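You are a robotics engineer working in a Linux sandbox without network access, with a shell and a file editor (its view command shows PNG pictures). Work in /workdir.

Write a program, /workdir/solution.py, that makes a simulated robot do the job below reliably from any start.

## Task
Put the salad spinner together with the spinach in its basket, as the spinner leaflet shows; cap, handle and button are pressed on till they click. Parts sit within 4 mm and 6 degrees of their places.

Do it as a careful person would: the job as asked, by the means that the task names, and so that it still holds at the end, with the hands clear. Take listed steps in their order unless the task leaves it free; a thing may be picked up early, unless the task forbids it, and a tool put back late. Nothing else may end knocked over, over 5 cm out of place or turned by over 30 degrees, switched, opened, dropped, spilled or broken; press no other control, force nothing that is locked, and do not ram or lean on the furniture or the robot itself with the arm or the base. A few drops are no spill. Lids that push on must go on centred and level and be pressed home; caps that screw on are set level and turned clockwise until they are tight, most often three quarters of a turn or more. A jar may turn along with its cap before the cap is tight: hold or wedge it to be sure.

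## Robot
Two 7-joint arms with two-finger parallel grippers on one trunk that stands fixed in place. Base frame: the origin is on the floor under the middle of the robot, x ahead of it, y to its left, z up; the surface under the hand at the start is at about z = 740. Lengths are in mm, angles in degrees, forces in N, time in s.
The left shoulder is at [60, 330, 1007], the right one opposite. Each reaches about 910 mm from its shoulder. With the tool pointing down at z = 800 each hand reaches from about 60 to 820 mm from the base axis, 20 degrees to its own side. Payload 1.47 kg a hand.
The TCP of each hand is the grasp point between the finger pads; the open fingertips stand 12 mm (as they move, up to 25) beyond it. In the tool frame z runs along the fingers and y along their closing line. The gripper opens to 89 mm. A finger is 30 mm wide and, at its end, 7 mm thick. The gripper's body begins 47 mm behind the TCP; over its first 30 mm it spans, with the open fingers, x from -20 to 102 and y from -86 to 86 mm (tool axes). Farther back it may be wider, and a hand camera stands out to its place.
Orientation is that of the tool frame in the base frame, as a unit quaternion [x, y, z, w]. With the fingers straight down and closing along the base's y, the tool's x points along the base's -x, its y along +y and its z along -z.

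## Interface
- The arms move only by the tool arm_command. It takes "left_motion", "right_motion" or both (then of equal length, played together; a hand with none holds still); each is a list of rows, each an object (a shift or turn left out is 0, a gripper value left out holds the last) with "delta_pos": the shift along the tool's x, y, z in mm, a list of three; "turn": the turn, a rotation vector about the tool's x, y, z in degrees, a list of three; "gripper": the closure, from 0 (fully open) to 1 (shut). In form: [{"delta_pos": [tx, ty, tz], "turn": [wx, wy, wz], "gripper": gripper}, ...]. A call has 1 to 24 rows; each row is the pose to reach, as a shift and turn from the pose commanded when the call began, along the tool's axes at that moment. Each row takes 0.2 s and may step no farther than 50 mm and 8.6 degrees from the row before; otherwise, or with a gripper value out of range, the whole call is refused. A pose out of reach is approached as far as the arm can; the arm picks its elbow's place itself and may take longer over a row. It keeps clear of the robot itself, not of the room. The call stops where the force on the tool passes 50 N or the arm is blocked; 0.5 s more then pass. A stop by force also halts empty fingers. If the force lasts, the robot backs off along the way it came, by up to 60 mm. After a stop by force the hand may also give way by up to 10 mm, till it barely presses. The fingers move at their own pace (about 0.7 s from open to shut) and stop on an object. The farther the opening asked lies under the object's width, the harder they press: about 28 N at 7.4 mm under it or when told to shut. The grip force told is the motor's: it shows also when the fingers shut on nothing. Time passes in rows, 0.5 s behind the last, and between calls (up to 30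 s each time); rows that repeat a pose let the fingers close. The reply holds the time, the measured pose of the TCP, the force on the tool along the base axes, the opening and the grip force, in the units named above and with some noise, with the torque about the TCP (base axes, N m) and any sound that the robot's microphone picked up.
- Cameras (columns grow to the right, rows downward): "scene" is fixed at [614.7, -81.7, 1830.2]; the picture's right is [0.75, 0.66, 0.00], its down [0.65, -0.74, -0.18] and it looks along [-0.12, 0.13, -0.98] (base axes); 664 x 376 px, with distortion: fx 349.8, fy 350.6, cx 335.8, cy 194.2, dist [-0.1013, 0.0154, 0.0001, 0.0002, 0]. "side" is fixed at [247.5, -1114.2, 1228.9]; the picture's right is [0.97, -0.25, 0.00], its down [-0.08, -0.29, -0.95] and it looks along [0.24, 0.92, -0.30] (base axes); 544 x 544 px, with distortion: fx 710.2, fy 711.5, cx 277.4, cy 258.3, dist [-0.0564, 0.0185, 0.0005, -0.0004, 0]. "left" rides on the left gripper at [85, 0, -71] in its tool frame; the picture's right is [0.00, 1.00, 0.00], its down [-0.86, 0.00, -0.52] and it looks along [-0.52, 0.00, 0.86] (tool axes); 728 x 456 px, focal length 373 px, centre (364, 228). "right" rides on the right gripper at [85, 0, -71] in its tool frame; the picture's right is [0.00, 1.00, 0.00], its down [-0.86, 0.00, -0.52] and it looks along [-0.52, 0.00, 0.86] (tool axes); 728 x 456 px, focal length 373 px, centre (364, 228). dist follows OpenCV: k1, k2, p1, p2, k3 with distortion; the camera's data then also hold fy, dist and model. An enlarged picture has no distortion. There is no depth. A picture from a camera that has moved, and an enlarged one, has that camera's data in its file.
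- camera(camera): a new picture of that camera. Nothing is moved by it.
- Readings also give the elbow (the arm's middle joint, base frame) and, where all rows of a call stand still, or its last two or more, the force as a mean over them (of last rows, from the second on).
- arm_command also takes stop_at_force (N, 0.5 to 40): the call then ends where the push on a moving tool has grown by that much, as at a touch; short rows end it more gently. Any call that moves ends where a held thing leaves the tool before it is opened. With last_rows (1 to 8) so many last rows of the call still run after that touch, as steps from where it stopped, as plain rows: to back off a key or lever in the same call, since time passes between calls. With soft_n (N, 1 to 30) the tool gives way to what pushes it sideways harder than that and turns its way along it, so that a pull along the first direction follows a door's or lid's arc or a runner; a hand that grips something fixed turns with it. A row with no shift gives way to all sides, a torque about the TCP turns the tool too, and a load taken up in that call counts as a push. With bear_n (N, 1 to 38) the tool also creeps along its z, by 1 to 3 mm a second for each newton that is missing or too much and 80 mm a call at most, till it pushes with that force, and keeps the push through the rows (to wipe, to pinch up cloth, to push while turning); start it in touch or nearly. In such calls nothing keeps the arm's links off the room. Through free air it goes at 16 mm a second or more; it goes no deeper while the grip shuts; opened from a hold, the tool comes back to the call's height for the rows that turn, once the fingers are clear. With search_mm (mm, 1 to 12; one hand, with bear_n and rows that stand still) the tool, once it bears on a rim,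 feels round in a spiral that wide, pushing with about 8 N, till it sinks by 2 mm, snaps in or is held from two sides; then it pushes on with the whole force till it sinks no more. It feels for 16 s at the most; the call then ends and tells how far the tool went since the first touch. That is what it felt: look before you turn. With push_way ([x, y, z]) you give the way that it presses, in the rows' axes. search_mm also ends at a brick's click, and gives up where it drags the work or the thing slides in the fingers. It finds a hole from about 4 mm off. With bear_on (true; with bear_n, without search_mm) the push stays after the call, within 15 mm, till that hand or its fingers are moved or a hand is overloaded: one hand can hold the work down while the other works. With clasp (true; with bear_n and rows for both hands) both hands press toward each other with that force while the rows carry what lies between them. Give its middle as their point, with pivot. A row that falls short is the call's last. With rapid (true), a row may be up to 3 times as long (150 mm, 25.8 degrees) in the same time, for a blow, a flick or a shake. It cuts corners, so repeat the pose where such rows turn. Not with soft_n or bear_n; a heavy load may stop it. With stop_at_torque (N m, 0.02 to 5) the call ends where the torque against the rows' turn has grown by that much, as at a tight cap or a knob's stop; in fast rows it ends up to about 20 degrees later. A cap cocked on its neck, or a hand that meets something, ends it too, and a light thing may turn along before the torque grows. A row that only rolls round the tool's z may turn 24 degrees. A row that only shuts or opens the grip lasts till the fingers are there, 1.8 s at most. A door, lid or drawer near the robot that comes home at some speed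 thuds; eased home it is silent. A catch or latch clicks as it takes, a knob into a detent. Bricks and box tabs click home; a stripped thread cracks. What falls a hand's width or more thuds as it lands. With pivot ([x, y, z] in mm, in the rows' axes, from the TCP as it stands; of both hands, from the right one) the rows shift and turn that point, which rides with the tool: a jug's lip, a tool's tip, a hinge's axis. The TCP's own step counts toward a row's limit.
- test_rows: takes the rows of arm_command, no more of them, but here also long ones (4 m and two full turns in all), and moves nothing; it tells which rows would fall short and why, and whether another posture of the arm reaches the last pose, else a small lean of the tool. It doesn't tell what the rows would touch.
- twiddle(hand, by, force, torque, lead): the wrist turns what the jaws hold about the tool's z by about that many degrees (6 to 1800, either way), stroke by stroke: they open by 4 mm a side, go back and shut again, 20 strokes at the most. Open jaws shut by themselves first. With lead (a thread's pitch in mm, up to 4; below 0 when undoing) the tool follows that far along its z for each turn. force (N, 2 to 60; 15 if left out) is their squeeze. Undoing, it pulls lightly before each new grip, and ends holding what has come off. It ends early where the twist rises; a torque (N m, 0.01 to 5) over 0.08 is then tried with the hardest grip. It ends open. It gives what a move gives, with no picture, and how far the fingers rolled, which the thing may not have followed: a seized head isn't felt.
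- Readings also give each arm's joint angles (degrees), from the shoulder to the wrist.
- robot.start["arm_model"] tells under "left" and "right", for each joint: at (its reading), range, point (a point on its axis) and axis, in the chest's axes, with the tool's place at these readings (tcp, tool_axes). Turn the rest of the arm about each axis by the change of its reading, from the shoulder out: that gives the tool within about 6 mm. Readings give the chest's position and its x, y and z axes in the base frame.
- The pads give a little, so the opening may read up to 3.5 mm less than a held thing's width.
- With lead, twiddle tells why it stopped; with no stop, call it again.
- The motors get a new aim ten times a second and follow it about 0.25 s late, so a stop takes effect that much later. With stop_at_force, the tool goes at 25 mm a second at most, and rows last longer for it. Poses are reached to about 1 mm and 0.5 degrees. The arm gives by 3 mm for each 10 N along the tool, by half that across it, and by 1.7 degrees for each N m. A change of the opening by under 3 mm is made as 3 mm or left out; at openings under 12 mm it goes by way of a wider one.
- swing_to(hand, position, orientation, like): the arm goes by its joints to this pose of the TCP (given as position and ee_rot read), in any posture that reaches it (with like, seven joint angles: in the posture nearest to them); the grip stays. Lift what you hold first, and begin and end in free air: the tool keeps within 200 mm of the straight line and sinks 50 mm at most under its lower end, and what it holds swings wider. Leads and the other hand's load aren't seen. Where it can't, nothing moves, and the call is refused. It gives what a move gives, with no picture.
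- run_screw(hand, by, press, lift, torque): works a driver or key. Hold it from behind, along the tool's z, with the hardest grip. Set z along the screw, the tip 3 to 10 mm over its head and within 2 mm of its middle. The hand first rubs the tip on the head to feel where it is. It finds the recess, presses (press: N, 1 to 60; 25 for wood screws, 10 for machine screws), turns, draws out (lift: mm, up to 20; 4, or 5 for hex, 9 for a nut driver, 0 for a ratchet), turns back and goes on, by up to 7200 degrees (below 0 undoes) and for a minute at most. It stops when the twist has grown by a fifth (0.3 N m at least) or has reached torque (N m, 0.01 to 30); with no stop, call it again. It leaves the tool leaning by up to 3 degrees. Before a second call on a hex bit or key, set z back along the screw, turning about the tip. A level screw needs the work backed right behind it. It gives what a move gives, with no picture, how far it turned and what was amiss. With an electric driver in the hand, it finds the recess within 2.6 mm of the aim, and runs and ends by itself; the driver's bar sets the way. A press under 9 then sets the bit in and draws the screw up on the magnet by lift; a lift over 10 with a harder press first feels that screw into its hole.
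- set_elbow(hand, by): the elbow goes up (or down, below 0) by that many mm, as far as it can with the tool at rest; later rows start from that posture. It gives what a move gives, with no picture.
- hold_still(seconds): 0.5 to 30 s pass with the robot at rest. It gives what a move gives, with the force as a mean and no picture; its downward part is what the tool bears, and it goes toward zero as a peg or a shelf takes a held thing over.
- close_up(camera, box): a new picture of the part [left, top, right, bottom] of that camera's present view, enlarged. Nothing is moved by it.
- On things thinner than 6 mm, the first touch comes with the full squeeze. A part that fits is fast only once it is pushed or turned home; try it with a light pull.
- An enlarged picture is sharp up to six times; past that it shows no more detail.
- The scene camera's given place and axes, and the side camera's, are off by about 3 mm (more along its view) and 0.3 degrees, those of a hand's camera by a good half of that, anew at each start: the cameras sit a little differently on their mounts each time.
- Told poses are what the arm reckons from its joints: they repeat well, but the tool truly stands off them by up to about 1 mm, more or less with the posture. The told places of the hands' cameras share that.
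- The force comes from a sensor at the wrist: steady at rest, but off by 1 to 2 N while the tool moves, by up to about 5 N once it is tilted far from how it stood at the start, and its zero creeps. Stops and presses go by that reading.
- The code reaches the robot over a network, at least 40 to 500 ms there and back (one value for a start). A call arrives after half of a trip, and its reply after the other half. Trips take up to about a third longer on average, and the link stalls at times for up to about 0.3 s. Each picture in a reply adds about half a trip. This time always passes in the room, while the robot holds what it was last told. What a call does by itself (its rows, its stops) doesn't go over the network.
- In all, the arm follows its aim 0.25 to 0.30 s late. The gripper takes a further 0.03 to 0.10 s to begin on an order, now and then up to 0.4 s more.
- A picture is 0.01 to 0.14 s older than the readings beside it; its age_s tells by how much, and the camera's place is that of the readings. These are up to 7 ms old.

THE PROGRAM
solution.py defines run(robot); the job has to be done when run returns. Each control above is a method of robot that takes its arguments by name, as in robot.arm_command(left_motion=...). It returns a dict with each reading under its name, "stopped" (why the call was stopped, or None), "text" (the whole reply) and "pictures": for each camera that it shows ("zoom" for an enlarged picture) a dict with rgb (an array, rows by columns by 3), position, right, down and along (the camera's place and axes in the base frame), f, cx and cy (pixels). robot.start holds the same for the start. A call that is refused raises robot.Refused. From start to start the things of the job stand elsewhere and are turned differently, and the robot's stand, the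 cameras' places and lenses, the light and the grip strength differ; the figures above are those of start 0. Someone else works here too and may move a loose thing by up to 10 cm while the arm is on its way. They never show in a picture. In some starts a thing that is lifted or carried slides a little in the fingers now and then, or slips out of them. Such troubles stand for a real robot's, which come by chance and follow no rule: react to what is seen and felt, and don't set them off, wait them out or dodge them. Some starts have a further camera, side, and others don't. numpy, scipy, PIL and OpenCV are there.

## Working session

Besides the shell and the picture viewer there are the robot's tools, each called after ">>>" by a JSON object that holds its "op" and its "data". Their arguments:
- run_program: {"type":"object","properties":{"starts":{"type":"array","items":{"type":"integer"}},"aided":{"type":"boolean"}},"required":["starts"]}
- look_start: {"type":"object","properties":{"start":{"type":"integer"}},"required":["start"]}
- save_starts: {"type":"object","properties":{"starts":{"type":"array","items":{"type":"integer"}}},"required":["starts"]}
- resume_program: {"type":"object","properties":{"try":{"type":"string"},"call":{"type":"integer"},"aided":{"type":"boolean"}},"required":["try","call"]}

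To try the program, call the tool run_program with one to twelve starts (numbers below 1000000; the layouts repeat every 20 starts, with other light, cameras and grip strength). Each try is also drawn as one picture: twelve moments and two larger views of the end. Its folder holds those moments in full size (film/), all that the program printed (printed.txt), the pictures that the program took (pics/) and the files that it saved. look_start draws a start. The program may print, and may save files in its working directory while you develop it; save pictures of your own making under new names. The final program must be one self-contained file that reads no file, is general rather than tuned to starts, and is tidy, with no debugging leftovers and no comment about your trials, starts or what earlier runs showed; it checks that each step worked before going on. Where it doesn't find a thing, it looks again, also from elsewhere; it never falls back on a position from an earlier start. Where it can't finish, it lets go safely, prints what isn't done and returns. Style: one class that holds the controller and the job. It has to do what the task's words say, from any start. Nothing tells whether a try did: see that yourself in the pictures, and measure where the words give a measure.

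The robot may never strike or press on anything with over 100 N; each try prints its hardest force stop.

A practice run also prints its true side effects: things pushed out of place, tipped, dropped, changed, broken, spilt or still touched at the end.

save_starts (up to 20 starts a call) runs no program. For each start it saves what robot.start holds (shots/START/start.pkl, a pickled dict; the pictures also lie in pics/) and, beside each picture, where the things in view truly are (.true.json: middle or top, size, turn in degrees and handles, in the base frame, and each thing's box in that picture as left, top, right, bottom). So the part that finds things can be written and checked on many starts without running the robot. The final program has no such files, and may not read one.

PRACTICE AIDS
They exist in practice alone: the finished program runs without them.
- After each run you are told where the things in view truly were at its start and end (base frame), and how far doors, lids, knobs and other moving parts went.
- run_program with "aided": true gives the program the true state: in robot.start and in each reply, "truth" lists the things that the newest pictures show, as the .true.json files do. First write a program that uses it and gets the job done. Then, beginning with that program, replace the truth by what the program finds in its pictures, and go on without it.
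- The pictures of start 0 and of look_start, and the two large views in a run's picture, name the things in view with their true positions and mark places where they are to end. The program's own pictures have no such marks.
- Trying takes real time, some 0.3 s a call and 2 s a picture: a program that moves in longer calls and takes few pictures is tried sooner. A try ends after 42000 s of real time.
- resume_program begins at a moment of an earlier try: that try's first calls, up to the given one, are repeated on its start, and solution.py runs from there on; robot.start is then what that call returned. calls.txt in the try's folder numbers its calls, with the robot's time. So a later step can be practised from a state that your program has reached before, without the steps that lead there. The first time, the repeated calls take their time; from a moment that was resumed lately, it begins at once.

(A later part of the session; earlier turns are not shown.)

```bash
cd /workdir && cat src/h_job.py | head -520
```

```text
# ------------------------------------------------------------------- the job

class SpinnerJob:
    """Finds the parts with the hand cameras and puts them together. Troubles are raised as RuntimeError."""

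    def __init__(self, robot):
        self.robot, self.state = robot, dict(robot.start)
        chest = frame(self.state['chest position'], np.transpose(self.state['chest axes']))
        self.shoulder = {hand: apply(chest, self.state['arm_model'][hand]['point'][1]) for hand in SIDE}
        self.lens = {hand: {} for hand in SIDE}
        self.bowl = Record(name='bowl', part=PARTS['bowl'], pose=None, seated=True)
        self.steps = leaflet_steps()
        self.things = [self.bowl, *self.steps]
        self.named = {thing.name: thing for thing in self.things}
        self.ground = np.full(AREA, TRAY, np.float32)
        self.held, self.last_hand, self.clicks, self.shunned = None, 'left', 0, []

    # ---- moving

    def tool(self, hand):
        return frame(self.state[hand + '_position'], Rotation.from_quat(self.state[hand + '_ee_rot']).as_matrix())

    def opening(self, hand):
        return self.state[hand + '_opening']

    def command(self, hand, rows, **options):
        """Play some rows. Returns why they were stopped, or None."""
        try:
            reply = self.robot.arm_command(**{hand + '_motion': rows}, **options)
        except self.robot.Refused as refusal:
            raise RuntimeError(f'a move was refused: {refusal}') from None
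        self.state.update(reply)
        self.clicks += bool(re.search('heard:.*(snap|click)', reply['text']))
        if self.held and self.held.hand == hand:
            self.held.thing.pose = self.tool(hand) @ inverse(self.held.grip)
        return reply['stopped']

    def follow(self, hand, path, pace, **options):
        """Go through some poses at so many mm a row. Returns why the hand was stopped, or None."""
        while path:
            path = in_steps([self.tool(hand), *path], pace)
            shifts = [inverse(self.tool(hand)) @ pose for pose in path[:24]]
            rows = [{'delta_pos': shift[:3, 3].tolist(), 'turn': turn_of(shift).tolist()} for shift in shifts]
            stopped = self.command(hand, rows, **options)
            self.check_hold()
            if stopped and 'left the tool' not in stopped:
                return stopped
            path = path[1 + np.argmin([sum(gap(self.tool(hand), pose)) for pose in path]) if stopped else 24:]
        return None

    def move(self, hand, *path, pace=20):
        stopped = self.follow(hand, path, pace)
        if stopped:
            raise RuntimeError(f'the {hand} arm was stopped: {stopped}')

    def feel(self, hand, goal, pace=2.5, force=3):
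        """Go gently towards a pose, till the hand touches something. Returns how far above it the hand is."""
        self.follow(hand, [goal], pace, stop_at_force=force)
        return self.tool(hand)[2, 3] - goal[2, 3]

    def rise(self, hand, by):
        self.move(hand, shifted(self.tool(hand), by * Z), pace=10)

    def bear(self, hand, force, **options):
        """Push straight down with a force."""
        way = -self.tool(hand)[2, :3]
        self.command(hand, [{'delta_pos': [0, 0, 0]}] * 8, bear_n=force, push_way=way.tolist(), **options)

    def set_fingers(self, hand, opening):
        if abs(opening - self.opening(hand)) > 1.5:
            self.command(hand, [{'gripper': float(np.clip(1 - opening / WIDEST, 0, 1))}])

    def relief(self, but=None):
        """A map of the heights of all that is known to be on the table."""
        heights = self.ground.copy()
        for thing in self.things:
            if thing.pose is not None and thing is not but:
                points = apply(thing.pose, thing.part.cloud)
                np.maximum.at(heights, cells(points), points[:, 2])
        return heights

    def overhead(self, hand, poses):
        """These poses, raised as far as the hand and its load need to pass over everything."""
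        load = self.held.thing if self.held and self.held.hand == hand else None
        points = hand_points(self.opening(hand))
        if load:
            points = np.vstack([points, apply(inverse(self.held.grip), load.part.cloud[::7])])
        tallest = max(thing.pose[2, 3] + thing.part.height for thing in self.things
                      if thing.seated and thing.pose is not None) if self.bowl.pose is not None else TABLE + 200
        heights = np.maximum(widened(self.relief(but=load), 15), tallest) + 18
        return [shifted(pose, max(0, sunk(heights, apply(pose, points))) * Z) for pose in poses]

    def crossing(self, hand, goal):
        """Poses from the hand's to a goal, with the wrist turning the way round that its last joint allows."""
        start, shoulder = self.tool(hand), self.shoulder[hand]
        joint = -SIDE[hand] * self.state[hand + '_joint angles'][6]
        skew = wrap(joint - wrist_roll(shoulder, start))
        last = np.clip(wrap(wrist_roll(shoulder, goal) + skew), -172, 172)
        poses = [(start + share * (goal - start), joint + share * (last - joint)) for share in np.linspace(0, 1, 25)]
        return [rolled(shoulder, pose[:3, 3], unit(pose[:3, 2]), roll - skew) for pose, roll in poses]

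    def travel(self, hand, goal, opening=None):
        """Rise above everything, cross over, and come down gently on a pose."""
        for _ in range(3):
            path = self.overhead(hand, self.crossing(hand, goal))
            if path[0][2, 3] > self.tool(hand)[2, 3] + 3:
                self.move(hand, path[0])
            self.move(hand, *path[1:], pace=35)
            distance, angle = gap(self.tool(hand), self.overhead(hand, [goal])[0])
            if distance < 8 and angle < 4:
                break
        else:
            self.shunned.append(goal)
            raise RuntimeError(f'the {hand} arm cannot reach its goal')
        if opening is not None:
            self.set_fingers(hand, opening)
        if self.tool(hand)[2, 3] > goal[2, 3] + 3 and self.feel(hand, goal, pace=5, force=6) > 4:
            self.shunned.append(goal)
            raise RuntimeError(f'something is in the way of the {hand} hand')

    def effort(self, hand, pose):
        """How awkward a pose is, counting against it that it has failed before."""
        failed = sum(distance < 150 and angle < 20 for distance, angle in (gap(pose, bad) for bad in self.shunned))
        return strain(self.shoulder[hand], pose) + 8 * failed

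    def look_at(self, hand, place, distance, slant=0):
        """Bring a hand's camera over a place, with the wrist turned as little as need be."""
        roll = wrist_roll(self.shoulder[hand], self.tool(hand))
        poses = [looking(place, distance, yaw, slant) for yaw in range(0, 360, 30)]
        self.travel(hand, min(poses, key=lambda pose: self.effort(hand, pose) + strain(self.shoulder[hand], shifted(
            pose, 30 * Z)) + abs(wrist_roll(self.shoulder[hand], pose) - roll) / 90), WIDEST)

    def post(self, hand):
        """Where an idle hand waits, with its camera on the spinner."""
        return looking(self.bowl.pose[:3, 3] + 70 * Z, 450, -90 * SIDE[hand], 55)

    def hand_for(self, place):
        """The hand on the side of a place; the other one is sent to its post."""
        aside = place[1] - self.bowl.pose[1, 3]
        hand = self.last_hand if abs(aside) < 90 else 'left' if aside > 0 else 'right'
        self.park(OTHER[hand])
        return hand

    def park(self, hand):
        if gap(self.tool(hand), self.post(hand))[0] > 25:
            self.travel(hand, self.post(hand), WIDEST)

    # ---- seeing

    def photo(self, hand):
        picture = self.robot.camera(camera=hand)['pictures'][hand]
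        return make_view(picture, self.tool(hand), self.opening(hand), **self.lens[hand])

    def zoom(self, hand, place, radius):
        """An enlarged view of what lies within a radius of a place."""
        local = apply(inverse(self.tool(hand) @ LENS), place)
        scale = FOCAL / max(local[2], 30)
        half = PICTURE / 2 * np.clip(2 * radius * scale / PICTURE[1], 1 / 6, 1)
        middle = np.clip(scale * local[:2] + PICTURE / 2, half, PICTURE - half)
        box = np.round([*(middle - half), *(middle + half)]).astype(int).tolist()
        picture = self.robot.close_up(camera=hand, box=box)['pictures']['zoom']
        return make_view(picture, self.tool(hand), self.opening(hand), **self.lens[hand])

    def covering(self, thing):
        """The shapes and poses of what may hide a thing on the spinner."""
        return [(other.part.shape, other.pose) for other in self.things
                if other is not thing and other.name != 'spinach' and self.over_spinner(other)]

    def survey(self):
        """Look down on the table with both hands: fix the cameras, and find the bowl, the parts and the leaflet."""
        views = {}
        for hand in SIDE:
            self.travel(hand, looking(np.array([520, 260 * SIDE[hand], TRAY]), 430, 180, 0), WIDEST)
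            picture = self.robot.camera(camera=hand)['pictures'][hand]
            raw = make_view(picture, self.tool(hand), self.opening(hand))
            self.lens[hand] = {'mount': camera_mount(raw), 'balance': colour_balance(raw)}
            views[hand] = make_view(picture, self.tool(hand), self.opening(hand), **self.lens[hand])
        if not self.search(self.bowl, views, np.array([520, 0, TABLE]), 330):
            raise RuntimeError('the bowl is not to be seen')
        self.bowl.pose = upright([*self.bowl.pose[:2, 3], TABLE], LID_YAW)
        self.fence(self.bowl.pose[0, 3] + 155)
        for thing in self.steps:
            self.search(thing, views, np.array([520, 0, TRAY]), 650)
        self.fence(max([self.bowl.pose[0, 3] + 155] + [
            thing.pose[0, 3] + thing.part.radius + 15 for thing in self.steps
            if thing.pose is not None and abs(thing.pose[1, 3] - self.bowl.pose[1, 3]) < 290]))

    def fence(self, foot):
        """Keep out of the slope behind the bowl on which the leaflet stands."""
        x, y = np.indices(AREA) * CELL
        behind = np.abs(y - AREA[1] * CELL / 2 - self.bowl.pose[1, 3]) < 285
        self.ground = np.float32(np.clip(TABLE + 1.4 * (x - foot) * behind, TRAY, TABLE + 275))

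    def search(self, thing, views, centre, reach):
        """Look for a thing in wide views, and make sure of each likely spot in an enlarged one."""
        found = [(score, place, hand) for hand, view in views.items()
                 for score, place in spots(view, thing.part, centre, reach, most=7)
                 if score > 0.22 and self.room_for(thing, place)]
        for _, place, hand in sorted(found, key=lambda spot: -spot[0])[:4]:
            pose = self.identify(thing, hand, place)
            if pose is not None:
                thing.pose = pose
                return True
        return False

    def room_for(self, thing, place):
        """Whether a place is neither on the leaflet nor that of another thing."""
        return self.ground[cells(place)] < TRAY + 40 and all(
            np.linalg.norm((middle_of(other) - place)[:2]) > min(other.part.radius, thing.part.radius)
            for other in self.things if other is not thing and other.pose is not None)

    def identify(self, thing, hand, place):
        """The pose of a thing that rests at a place, or None if it is not there."""
        part = thing.part
        view = self.zoom(hand, place + part.height / 2 * Z, part.radius + 25)
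        score, place = max(spots(view, part, place, 10, most=1), default=(0, place), key=lambda spot: spot[0])
        if thing.name == 'spinach':
            return upright(place) if score > 0.5 else None
        fits = [measure(view, part, [upright(place)], lattice(np.zeros(3), 4, 1),
                        [2, 2, 1, 0.3, 0.3, 5 * bool(part.period)], turn_known=False)]
        if part.radius < 15:
            guesses = [lying(part, place, yaw) for yaw in range(0, 360, 15)]
            fits.append(measure(view, part, guesses, lattice(np.zeros(3), 6, 1), [2, 2, 1, 2, 2, 8]))
        pose, score = max(fits, key=lambda found: found[1])
        return pose if score > 0.52 else None

    def inspect(self, hand, thing, reach=7, tilt=0.5, turn_known=True):
        """Measure a thing near where it is thought to be. Returns whether it is there."""
        part = thing.part
        view = self.zoom(hand, middle_of(thing), part.radius + part.height / 3 + reach + 5)
        if thing.name == 'spinach':
            return any(score > 0.4 and np.linalg.norm(place - thing.pose[:3, 3]) < reach
                       for score, place in spots(view, part, thing.pose[:3, 3], reach + 4, most=1))
        tilt = max(tilt, 2 * (lean(thing.pose) > 2))
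        pose, score = measure(view, part, [thing.pose], lattice(np.zeros(3), reach, 1),
                              [2, 2, 1 + tilt, tilt, tilt, 5 * bool(part.period or lean(thing.pose) > 5)],
                              self.covering(thing), turn_known=turn_known)
        if score > 0.4:
            thing.pose = pose
        return score > 0.4

    def over_spinner(self, thing):
        return thing.pose is not None and self.bowl.pose is not None and apart(thing.pose, self.bowl.pose) < 120 and (
            thing.seated or middle_of(thing)[2] > TABLE + 60 or apart(thing.pose, self.bowl.pose) < 60)

    def find(self, thing):
        """Look for a loose part where it was last, then all over the table. Returns the hand that is to take it."""
        x, y = self.bowl.pose[:2, 3]
        places = [np.array([x + dx, y + side * dy, TRAY]) for dx, dy in ((-30, 270), (90, 430), (-130, 120))
                  for side in (1, -1)]
        if thing.pose is not None:
            last = np.array([*middle_of(thing)[:2], TRAY])
            places = [last, *sorted(places, key=lambda place: np.linalg.norm(place - last))]
        for place in places:
            hand = self.hand_for(place)
            self.look_at(hand, place, 400)
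            view = self.photo(hand)
            if self.search(thing, {hand: view}, place, 40) or self.search(thing, {hand: view}, place, 330):
                self.review(thing, hand, view)
                return self.hand_for(middle_of(thing))
        raise RuntimeError(f'the {thing.name} is not to be seen')

    def review(self, thing, hand, view):
        """Follow up those of a thing's neighbours that are no longer where they were."""
        for other in self.steps:
            if other is not thing and not other.seated and other.pose is not None and apart(other.pose, thing.pose) < 220:
                place = np.array([*middle_of(other)[:2], TRAY])
                if max((score for score, _ in spots(view, other.part, place, 5, most=1)), default=1) < 0.2:
                    self.search(other, {hand: view}, place, 120)

    def watch_spinner(self, hand):
        """See from a hand's post whether the spinner has been moved, and follow it. Returns whether it has."""
        self.park(hand)
        pose = self.bowl_near(hand, self.bowl.pose)
        if pose is None:
            pose = self.bowl_near(hand, best_shift(self.photo(hand), BOWL_FROM_ASIDE.shape, [self.bowl.pose],
                                                   lattice(np.zeros(3), 130, 2.5), self.covering(self.bowl), blur=1.5))
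        if pose is None:
            raise RuntimeError('the spinner is not to be seen')
        if apart(pose, self.bowl.pose) < 4:
            return False
        self.move_spinner(upright([*pose[:2, 3], TABLE], bearing(pose[:3, 0])))
        top = self.named['lid' if self.named['lid'].seated else 'disc']
        if top.seated:
            view = self.zoom(hand, middle_of(top), top.part.radius + 20)
            pose, score = measure(view, top.part, [top.pose], np.zeros((1, 3)), [2, 2, 1, 0, 0, 5],
                                  self.covering(top), turn_known=False)
            angle = wrap(bearing(pose[:3, 0]) - bearing(top.pose[:3, 0]), top.part.period) * (score > 0.4)
            self.move_spinner(*spun(self.bowl.pose, [angle]))
        return True

    def bowl_near(self, hand, guess):
        view = self.zoom(hand, guess[:3, 3] + 45 * Z, 110)
        pose, score = measure(view, BOWL_FROM_ASIDE, [guess], lattice(np.zeros(3), 10, 1), [3, 3, 0.5, 0, 0, 0],
                              self.covering(self.bowl))
        return pose if score > 0.36 else None

    def move_spinner(self, pose):
        """Note that the bowl has a new pose, and all that sits in it too."""
        change = pose @ inverse(self.bowl.pose)
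        for thing in self.things:
            if thing.seated:
                thing.pose = change @ thing.pose

    # ---- planning

    def seat_of(self, thing):
        return self.named[thing.base].pose @ frame(thing.seat)

    def crowding(self, but, opening):
        """A function that rates how close a hand at a pose comes to the things on the table."""
        heights, points = self.relief(but), hand_points(opening)
        layers = [(widened(heights, margin), cost) for margin, cost in ((0, 100), (2, 8), (6, 3), (12, 1))]
        return lambda pose: sum(cost for layer, cost in layers if sunk(layer, apply(pose, points)) > 0.5)

    def placings(self, thing, grip):
        """The tool poses that put a part, held in some way, on its seat."""
        if thing.name == 'spinach':
            grip = frame(Z * (thing.middle + apply(inverse(grip), thing.middle * Z)[2]), pointing(0))
        return [pose @ grip for pose in spun(self.seat_of(thing), range(0, 360, thing.part.period or 15))]

    def rater(self, hand, thing):
        """A function that gives the cost of working at a tool pose with a part."""
        crowding, known = self.crowding(thing, thing.width + 9), {}

        def rate(pose):
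            key = (np.round(pose, 2) + 0.0).tobytes()
            if key not in known:
                high = posture(self.shoulder[hand], np.array([*pose[:2, 3], TABLE + 180]), pose[:3, 2])[0]
                cost = self.effort(hand, pose) + 100 * (high > 646)
                known[key] = cost + (crowding(pose) if cost < 100 else 0)
            return known[key]
        return rate

    def plan(self, hand, thing):
        """The best way to hold a part, for taking it as it lies and for putting it on its seat."""
        rate, options = self.rater(hand, thing), []
        for pitch, grip in grips(thing):
            take = thing.pose @ grip
            slant = 180 - lean(take)
            if slant < 40 and abs(take[2, 1]) < 0.3 and rate(take) < 100:
                roll = wrist_roll(self.shoulder[hand], take)
                cost = min(rate(put) + abs(wrist_roll(self.shoulder[hand], put) - roll) / 180
                           for put in self.placings(thing, grip))
                options.append((cost + rate(take) + slant / 3 + 8 * abs(take[2, 1]) + 3 * (pitch < -45), grip))
        cost, grip = min(options, key=lambda option: option[0], default=(100, None))
        if cost >= 100:
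            raise RuntimeError(f'there is no way to take the {thing.name}')
        return grip

    # ---- handling

    def check_hold(self):
        """Raise if the part that should be in the fingers is not."""
        if self.held:
            hand, thing = self.held.hand, self.held.thing
            if self.state[hand + '_grip_force'] < 1 or not -4 < self.opening(hand) - thing.width < 2.5:
                self.held = None
                raise RuntimeError(f'the {thing.name} is not in the fingers')

    def take(self, hand, thing):
        grip = self.plan(hand, thing)
        top = apply(thing.pose, thing.part.cloud)[:, 2].max()
        goal = thing.pose @ grip
        lift = (top + 15 - apply(goal, fingertip(thing.width) * Z)[2]) * Z
        self.travel(hand, shifted(goal, lift), thing.width + 9)
        if not self.inspect(hand, thing):
            raise RuntimeError(f'the {thing.name} is no longer where it was')
        goal = thing.pose @ grip
        self.move(hand, shifted(goal, lift - 4 * Z), pace=4)
        short = self.feel(hand, goal)
        if short > 3:
            self.shunned.append(goal)
            raise RuntimeError(f'the fingers cannot get down to the {thing.name}')
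        if self.state['stopped']:
            self.rise(hand, 1.2)
        self.set_fingers(hand, thing.width - 3.3 if thing.name == 'spinach' else 0)
        self.held = Record(hand=hand, thing=thing, grip=inverse(thing.pose) @ self.tool(hand), origin=thing.pose)
        self.last_hand, thing.clicks = hand, self.clicks
        self.check_hold()
        self.rise(hand, 20)

    def measure_hold(self):
        """See how the part sits in the fingers; if it is not as it was taken, allow for slides and tilts."""
        hand, thing = self.held.hand, self.held.thing
        if thing.name == 'spinach':
            return
        part, axes = thing.part, self.tool(hand)[:3, :3]
        view = self.zoom(hand, middle_of(thing), part.radius + part.height / 3 + 12)
        spin = 4 * (thing.name in ('lid', 'gear', 'wheel'))
        pose, score = measure(view, part, [thing.pose], lattice(np.zeros(3), 4, 0.8, axes.T[:2]),
                              [2, 1, 1, 1, 2, spin], axes=axes, turn_known=thing.name != 'gear')
        if score < 0.55:
            pivot = frame(apply(thing.pose, [thing.at, 0, thing.middle]))
            guesses = [pivot @ frame(axes=turn(tilt)) @ inverse(pivot) @ thing.pose
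                       for tilt in lattice(np.zeros(3), 12, 4, axes.T[1:])]
            other, better = measure(view, part, guesses, lattice(np.zeros(3), 7, 1, axes.T[::2]), [2, 1, 2, 1, 3, 3],
                                    axes=axes)
            if better > score + 0.05:
                pose, score = other, better
        if score > 0.3:
            thing.pose, self.held.grip = pose, inverse(pose) @ self.tool(hand)

    def placing(self):
        hand, thing = self.held.hand, self.held.thing
        rate, now = self.rater(hand, thing), self.tool(hand)
        return min(self.placings(thing, self.held.grip), key=lambda put: rate(put) + gap(now, put)[1] / 60)

    def sight_seat(self, hand, thing):
        """Measure a seat with the camera of the hand that holds its part. Returns whether it is seen."""
        base, mark = self.named[thing.base], thing.mark
        view = self.zoom(hand, apply(base.pose, mark.cloud.mean(0)), 48)
        pose, score = measure(view, mark, [base.pose], lattice(np.zeros(3), 6, 0.75),
                              [2, 2, 0.4, 0, 0, 5 * bool(mark.period)], self.covering(base), turn_known=False)
        if score > 0.35:
            base.pose = level(pose, base.pose[2, 3], bearing(base.pose[:3, 0]), mark.period)
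        return score > 0.35

    def put(self):
        hand, thing = self.held.hand, self.held.thing
        for _ in range(4):
            put = self.placing()
            if thing.mark:
                ahead = put[:3, 0] * [1, 1, 0]
                self.travel(hand, shifted(put, 40 * Z - ahead * (50 - (self.seat_of(thing) - put)[:3, 3] @ ahead)))
            else:
                self.travel(hand, self.overhead(hand, [put])[0])
            self.measure_hold()
            if thing.mark and self.sight_seat(hand, thing) or not self.watch_spinner(OTHER[hand]):
                break
        else:
            raise RuntimeError('the spinner does not stay where it is')
        put = min(self.placings(thing, self.held.grip), key=lambda pose: gap(pose, put)[1])
        height = self.tool(hand)[2, 3] - put[2, 3]
        self.move(hand, shifted(put, (height - 3) * Z), pace=12)
        self.move(hand, shifted(put, (height - 8) * Z), pace=3)
        if height > 45 and self.feel(hand, shifted(put, 28 * Z), pace=5, force=5) > 4:
            raise RuntimeError(f'something is in the way of the {thing.name}')
        self.insert(hand, thing, put)
        self.let_go()

    def insert(self, hand, thing, put):
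        """Lower a held part onto its seat; if it catches, let it slide in, then feel for the way in."""
        if thing.name == 'spinach':
            short, allowed = self.feel(hand, put, pace=2), 12
        else:
            short, allowed = self.feel(hand, shifted(put, -6 * Z), pace=2) - 6, 3.5
            for enough, options in ((2, {'soft_n': 1}), (allowed, {'search_mm': 4})):
                if short > enough:
                    self.bear(hand, 7, **options)
                    self.bear(hand, 1, soft_n=1)
                    self.check_hold()
                    short = self.tool(hand)[2, 3] - put[2, 3]
        if short > allowed:
            self.rise(hand, 25)
            raise RuntimeError(f'the {thing.name} does not go onto its seat')

    def let_go(self):
        hand, thing, self.held = self.held.hand, self.held.thing, None
        self.set_fingers(hand, thing.width + (6 if thing.name == 'spinach' else 9))
        self.rise(hand, 30)

    def confirm(self, hand, thing):
        """See whether a part sits on its seat, and count it to the spinner if it does. Returns whether it is seen."""
        if thing.name == 'spinach':
            return self.count_spinach(hand, thing)
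        seat, part = self.seat_of(thing), thing.part
        self.look_at(hand, middle_of(thing), 190 + 1.3 * part.radius, slant=15)
        thing.seated = False
        if not self.inspect(hand, thing, tilt=2, turn_known=thing.name != 'wheel'):
            return False
        proud = thing.pose[2, 3] - seat[2, 3] + part.radius * np.radians(lean(thing.pose))
        twist = abs(wrap(bearing(thing.pose[:3, 0]) - bearing(seat[:3, 0]))) * (thing.name == 'wheel')
        if apart(thing.pose, seat) < 7 and proud < 4.2 and twist < 4:
            thing.pose = level(thing.pose, seat[2, 3], bearing(seat[:3, 0]), part.period)
            if not thing.mark:
                self.move_spinner(shifted(self.bowl.pose, (thing.pose - self.bowl.pose)[:3, 3] * [1, 1, 0]))
            thing.seated = True
        return True

    def count_spinach(self, hand, thing):
        """See whether one more bunch is in the basket, and choose a free seat for the next."""
        basket, bunches = self.named['basket'].pose, [other for other in self.steps if other.name == 'spinach']
        self.look_at(hand, basket[:3, 3], 300)
        bearings = spinach_bearings(self.zoom(hand, basket[:3, 3], 65), basket)
        thing.seated = len(bearings) > sum(bunch.seated for bunch in bunches)
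        free = max(range(0, 360, 5), key=lambda angle: min([120, *np.abs(wrap(np.subtract(bearings, angle)))]))
        for bunch in bunches:
            if bunch.seated and bearings:
                bunch.pose = upright(basket[:3, 3] + 33 * heading(bearings.pop(0)) + 3 * Z)
            else:
                bunch.seat = 31.5 * heading(free - bearing(basket[:3, 0])) + 8 * Z
        return thing.seated

    def gauge_base(self, thing):
        """Measure the part that is to carry a thing, with the hand that is going to bring it."""
        base, before = self.named[thing.base], self.named[thing.base].pose
        hand = self.hand_for(middle_of(thing) if thing.pose is not None else before[:3, 3])
        self.look_at(hand, middle_of(base), 190 + 1.5 * base.part.radius, slant=10)
        if self.inspect(hand, base, turn_known=False):
            base.pose = level(base.pose, before[2, 3], bearing(before[:3, 0]), base.part.period)
        else:
            self.watch_spinner(OTHER[hand])

    def assemble(self, thing):
        """Bring a part onto its seat, from wherever it is now."""
        if not self.held:
            if thing.name not in ('spinach', 'gear') or self.over_spinner(thing):
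                self.gauge_base(thing)
            hand = self.last_hand
            if not (self.over_spinner(thing) and self.confirm(hand, thing)):
                hand = self.find(thing)
            if not thing.seated:
                self.take(hand, thing)
        if self.held:
            self.put()
            self.confirm(self.last_hand, thing)
        if not thing.seated:
```

```bash
cd /workdir && sed -n 520,600p src/h_job.py; cat src/g_plan.py src/f_arm.py src/c_parts.py
```

```text
        if not thing.seated:
            raise RuntimeError(f'the {thing.name} is not seen on its seat')
        if thing.click and self.clicks == thing.clicks:
            self.press(self.last_hand, thing)

    def press(self, hand, thing):
        """Press a part down with the shut fingers, harder and harder, till it clicks."""
        place = apply(thing.pose, thing.part.height * Z) + fingertip(0) * Z
        roll = wrist_roll(self.shoulder[hand], self.tool(hand))
        goal = min((frame(place, pointing(yaw)) for yaw in range(0, 360, 30)),
                   key=lambda pose: self.effort(hand, pose) + abs(wrist_roll(self.shoulder[hand], pose) - roll) / 90)
        self.travel(hand, shifted(goal, 20 * Z), 0)
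        self.move(hand, shifted(goal, 12 * Z), pace=3)
        if not 2 < self.feel(hand, shifted(goal, -6 * Z), pace=2) < 10:
            raise RuntimeError(f'the {thing.name} is not felt where it was seen')
        forces = []
        for force in (4, 8, 14, 20, 26, 32, 38):
            if self.clicks == thing.clicks:
                self.bear(hand, force, soft_n=1)
                forces.append(force)
        for force in (*forces[-2::-1], 1):
            self.bear(hand, force, soft_n=1)
        self.rise(hand, 25)
        if self.clicks == thing.clicks:
            raise RuntimeError(f'the {thing.name} does not click')

    # ---- the whole job

    def persist(self, action, *arguments):
        """Do something, and try again when there is trouble."""
        for tries_left in range(5, -1, -1):
            try:
                return action(*arguments)
            except RuntimeError as trouble:
                if not tries_left:
                    raise
                print(f'Trying again: {trouble}.')

    def withdraw(self):
        """Put back what is still held, and take the hands clear."""
        if self.held:
            hand, goal = self.held.hand, self.held.origin @ self.held.grip
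            self.travel(hand, shifted(goal, 30 * Z))
            self.feel(hand, shifted(goal, -3 * Z))
            self.let_go()
        if self.bowl.pose is not None:
            for hand in SIDE:
                self.park(hand)

    def run(self):
        try:
            self.persist(self.survey)
            for thing in self.steps:
                self.persist(self.assemble, thing)
            print('The salad spinner is together.')
        except RuntimeError as trouble:
            print(f'Stopped because {trouble}. Not in place:', ', '.join(t.name for t in self.steps if not t.seated))
        try:
            self.persist(self.withdraw)
        except RuntimeError as trouble:
            print(f'The hands may not be clear: {trouble}.')


def run(robot):
    SpinnerJob(robot).run()


# ------------------------------------------------------------------ the plan

TABLE, TRAY, LID_YAW = 740.0, 744.0, -90.0
PITCHES = (0, 12, -12, 24, -24)


def step(name, base, seat, width, low, middle, at=0.0, every=15, pitches=PITCHES, mark=None, click=False):
    """A part and its seat in the frame of the part that carries it; mark is what shows that seat.

    The fingers take it where it is so wide, so far out along its x, between the heights low and middle
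    and above; they may come at a yaw of every so many degrees and at the given pitches."""
    return Record(name=name, part=PARTS[name], base=base, seat=np.array(seat, float), width=width, low=low,
                  middle=middle, at=at, every=every, pitches=pitches, mark=mark, click=click,
                  pose=None, seated=False, clicks=None)


def leaflet_steps():
    shaft = part('white', [], PARTS['disc'].key, pitch=90, period=90)
    teeth, pin = part('white', [], PARTS['wheel'].body, pitch=12, period=12), part('white', [], PARTS['wheel'].key)
    socket, axle = (part('green', [], [piece]) for piece in PARTS['lid'].key)
    return [
        step('basket', 'bowl', (0, 0, 8), 21, 4.5, 10, pitches=[0]),
        *(step('spinach', 'basket', (31.5, 0, 8), 40, 7.5, 20, pitches=(*PITCHES, 34, -34)) for _ in range(3)),
        step('disc', 'basket', (0, 0, 66), 8, 25, 32, every=90),
        step('lid', 'disc', (0, 0, 15), 29, 11.5, 19, at=SOCKET, every=180),
        step('gear', 'disc', (0, 0, 25), 24, 7.5, 12, mark=shaft),
        step('wheel', 'lid', (AXLE, 0, 10), 7, 15, 20, at=CRANK, mark=axle),
        step('cap', 'wheel', (0, 0, 15), 19, 7.5, 11.5, mark=teeth, click=True),
        step('handle', 'wheel', (CRANK, 0, 14), 23, 17.5, 27.5, mark=pin, click=True),
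        step('button', 'lid', (SOCKET, 0, 8), 26, 21.5, 25, mark=socket, click=True)]


def grips(thing):
    """The ways to hold a part, as (pitch, tool pose in the part's frame). No pad reaches below thing.low."""
    room = thing.middle - thing.low
    tipped = round(lean(thing.pose)) * (lean(thing.pose) > 30)
    for pitch in sorted({side * tipped + pitch for pitch in thing.pitches for side in (1, -1)}):
        c, s, _ = np.abs(heading(pitch))
        deep = min(room / (c + s), 7.5 if c > s else 3.8)
        aside = np.sign(pitch) * np.clip(15.5 - (room - deep * c) / (s + 1e-9), 0, 13)
        for yaw in range(0, 360, thing.every):
            axes = pointing(yaw + 90, pitch)
            yield pitch, frame([thing.at, 0, thing.middle] + axes @ [aside, 0, deep - fingertip(thing.width)], axes)


def lying(part, place, yaw):
    """The pose of a part that lies on its side with its middle over a place and its head towards a yaw."""
    tilts = [turn(yaw * Z) @ turn(tilt * Y) for tilt in np.arange(72, 92, 2)]
    depths = [-((part.cloud - part.height / 2 * Z) @ axes[2]).min() for axes in tilts]
    axes = tilts[np.argmin(depths)]
    return frame(place + min(depths) * Z - axes @ (part.height / 2 * Z), axes)


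def level(pose, height, yaw, period):
    """A pose set upright at a height, with that of its like turns which is nearest to a yaw."""
    return upright([*pose[:2, 3], height], yaw + (wrap(bearing(pose[:3, 0]) - yaw, period) if period else 0))


def middle_of(thing):
    return apply(thing.pose, thing.part.height / 2 * Z)


CELL, AREA = 2.0, np.array([600, 900])


def cells(points):
    """Where points fall in a map of heights that covers the table."""
    return tuple(np.clip(np.round(points[..., :2] / CELL + [0, AREA[1] / 2]).astype(int), 0, AREA - 1).T)


def widened(heights, margin):
    size = 2 * round(margin / CELL) + 1
    return cv2.dilate(heights, cv2.getStructuringElement(cv2.MORPH_ELLIPSE, (size, size)))


def sunk(heights, points):
    """How deep the deepest of some points lies in a map of heights."""
    return (heights[cells(points)] - points[:, 2]).max()


# ------------------------------------------------------------ arms and hands

SIDE = {'left': 1, 'right': -1}
OTHER = {'left': 'right', 'right': 'left'}
WIDEST = 88.8


def pointing(yaw, pitch=0.0):
    """Tool axes: fingers down and camera opposite the yaw, then pitched towards the camera's side."""
    return turn(yaw * Z) @ np.diag([-1.0, 1.0, -1.0]) @ turn(pitch * Y)


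def looking(target, distance, yaw, slant):
    """The tool pose whose camera has the target in its middle, slanted so far from the vertical."""
    axes = pointing(yaw, LENS_SLANT - slant)
    return frame(target - axes @ apply(LENS, distance * Z), axes)


def hand_boxes(opening):
    """The half of a hand on the tool's +y side as boxes (low corner, high corner)."""
    knuckle = 53 + 0.42 * opening
    return np.vstack([finger_boxes(opening), [
        [[-14, 0, -43], [14, knuckle - 11, -34]], [[-14, 0, -75], [14, knuckle, -43]],
        [[-23, 0, -150], [23, 53, -46]], [[-45, 0, -290], [45, 45, -130]],
        [[72, 0, -104], [112, 24, -63]], [[0, 0, -150], [80, 12, -90]], [[-56, 0, -122], [0, 24, -80]]]])


def hand_points(opening):
    """Points all over a hand's surface, in the tool frame."""
    points = []
    for low, high in hand_boxes(opening):
        counts = np.ceil((high - low) / (3 if high[2] > -20 else 7)).astype(int)
        index = np.indices(counts + 1).reshape(3, -1).T
        points.append((low + index / counts * (high - low))[((index == 0) | (index == counts)).any(1)])
    return np.vstack([half * [1, side, 1] for half in points for side in (1, -1)])


def posture(shoulder, place, along):
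    """With the TCP at a place and the fingers along a direction: how far the arm is stretched, where the
    tool's x points when the last joint is in the middle of its range, and how far the wrist is bent."""
    line = place - 247 * along - shoulder
    across = line - (line @ along) * along
    line = line - 76 * unit(across)
    stretch = np.linalg.norm(line)
    bend = np.degrees(np.arccos(np.clip((stretch ** 2 + 351 ** 2 - 298 ** 2) / (702 * stretch), -1, 1))) + 13
    forearm = turn(bend * unit(np.cross(Z, line))) @ unit(line)
    return stretch, unit(forearm - (forearm @ along) * along), np.degrees(np.arccos(forearm @ along))


def wrist_roll(shoulder, pose):
    middle = posture(shoulder, pose[:3, 3], pose[:3, 2])[1]
    return np.degrees(np.arctan2(-middle @ pose[:3, 1], middle @ pose[:3, 0]))


def rolled(shoulder, place, along, roll):
    middle = posture(shoulder, place, along)[1]
    return frame(place, np.stack([middle, np.cross(along, middle), along], 1) @ turn(roll * Z))


def strain(shoulder, pose):
    """How awkward a pose is for an arm: 0 if it is easy, 100 or more if it is not to be had."""
    stretch, _, bend = posture(shoulder, pose[:3, 3], pose[:3, 2])
    return (np.interp(stretch, [150, 190, 590, 634, 640], [100, 0, 0, 5, 100])
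            + np.interp(abs(wrist_roll(shoulder, pose)), [135, 162, 170], [0, 3, 100])
            + np.interp(bend, [6, 12, 22], [100, 10, 0]))


def gap(a, b):
    """Distance and angle between two poses."""
    return np.linalg.norm((b - a)[:3, 3]), np.linalg.norm(turn_of(inverse(a) @ b))


def between(a, b, share):
    return frame(a[:3, 3] + share * (b - a)[:3, 3], a[:3, :3] @ turn(share * turn_of(inverse(a) @ b)))


def in_steps(poses, shift, angle=7.5):
    """The path through some poses, cut into equal steps no longer than shift and angle."""
    length = np.cumsum([0] + [1e-6 + max(np.divide(gap(a, b), (shift, angle))) for a, b in zip(poses, poses[1:])])
    count = int(np.ceil(length[-1]))
    marks = np.interp(np.arange(1, count + 1) / count * length[-1], length, np.arange(len(poses)) * (1 - 1e-9))
    return [between(poses[int(m)], poses[int(m) + 1], m % 1) for m in marks]
# ---------------------------------------------------------------- the parts

def rounded(radius, top, fillet):
    """Profile of a rounded upper edge and of the top behind it."""
    return [*((radius + fillet * (np.cos(a) - 1), top + fillet * (np.sin(a) - 1))
              for a in np.linspace(0, np.pi / 2, 5)), (0, top)]


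def toothed(teeth, tip, root, height):
    return loft([(0, 0), (tip, 0), (tip, height), (0, height)], cogs(teeth, root / tip, 0.9 / tip, 1.9 / tip))


def part(colour, hull, body, key=(), pitch=0, period=0):
    """colour and hull (corners of the outer profile) serve to spot it. body is its main piece, which repeats
    every pitch degrees; key holds the pieces that tell its turn, which repeats every period degrees."""
    points = np.vstack([piece.points for piece in (*body, *key)])
    return Record(colour=colour, hull=np.array(hull, float), body=body, key=list(key), shape=[*body, *key],
                  pitch=pitch, period=period, radius=np.hypot(*points.T[:2]).max(), height=points[:, 2].max(),
                  cloud=points[np.unique(np.round(points / 1.5), axis=0, return_index=True)[1]])


FINE = ring(96)
SOCKET, AXLE, CRANK = -50.0, 42.0, 21.0

PARTS = {
    'bowl': part('white', [(16, 4), (16, 8)], [
        loft([(0, 4), (16, 4), (16, 8), (5, 8), (5, 18.8), (1.5, 24), (0, 24)]),
        loft([(86, 94.5), (86, 95), (83.5, 95), (83.5, 94.5)], FINE)]),
    'basket': part('green', [(58, 0), (74, 72)], [
        loft([(5.7, 0), (58, 0), (73, 66), (74, 72), (71, 72), (55.5, 3), (10.5, 3), (10.5, 14.3), (5.7, 14.3),
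              (5.7, 0)], FINE)]),
    'spinach': part('leaf', [(20, 8), (20, 30), (12, 40)], [loft([(0, 0), (14, 0), (20, 6), *rounded(20, 40, 8)])]),
    'disc': part('white', [(75, 6), (75, 8)], [
        loft([(0, 0), (67.4, 0), (69.3, 4), (69.3, 6), (75, 6), (75, 8), (12, 8), (12, 18), (7, 18), (7, 22),
              (6, 23), (0, 23)], FINE)], [
        loft([(4, 23), (4, 39), (2, 43), (0, 43)], SQUARE)], period=90),
    'lid': part('green', [(89, 6), (89, 10)], [
        loft([(7.8, 6), (79, 0), (81, 4), (81, 6), (89, 6), (89, 9), (88, 10), (7.8, 10), (7.8, 6)], FINE)], [
        loft([(16.5, 10), (14.5, 10), (14.5, 25.2), (13.7, 26), (9.5, 26), (9.5, 10)], at=(SOCKET, 0)),
        loft([(7, 10), (5, 10), (5, 24), (3.5, 24), (3.5, 30.5), (2, 33), (0, 33)], at=(AXLE, 0))], period=360),
    'gear': part('orange', [(12, 0), (12, 16)], [toothed(12, 13, 10.4, 16)], [
        loft([(6.5, 16), (4.45, 16), (4.45, 0)], SQUARE, solid=False)], pitch=30, period=90),
    'wheel': part('white', [(29.5, 13)], [
        toothed(30, 30.7, 28.1, 13), loft([(7.5, 13), (5.5, 13), (5.5, 0)], solid=False)], [
        loft([(5.5, 13), (3.5, 13), (3.5, 24.4), (2, 27), (0, 27)], at=(CRANK, 0))], pitch=12, period=360),
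    'cap': part('black', [(9.5, 0), (9.5, 14)], [loft([(0, 0), (9.5, 0), *rounded(9.5, 15, 2)])]),
    'handle': part('green', [(14, 6), (14, 18)], [
        loft([(0, 0), (9, 0), (9, 18.6), (11.5, 22.8), *rounded(11.5, 36, 4)])]),
    'button': part('red', [(9, 0), (13, 20), (13, 28)], [
        loft([(0, 0), (7, 0), (9, 2.7), (9, 20), (13, 20), *rounded(13, 30, 2.7)])]),
}
BOWL_FROM_ASIDE = part('white', [], [
    loft([(0, 0), (62, 0), (73, 10), (80, 32), (86, 95), (83.5, 95), (83.5, 94.5)], FINE, solid=False)])
```

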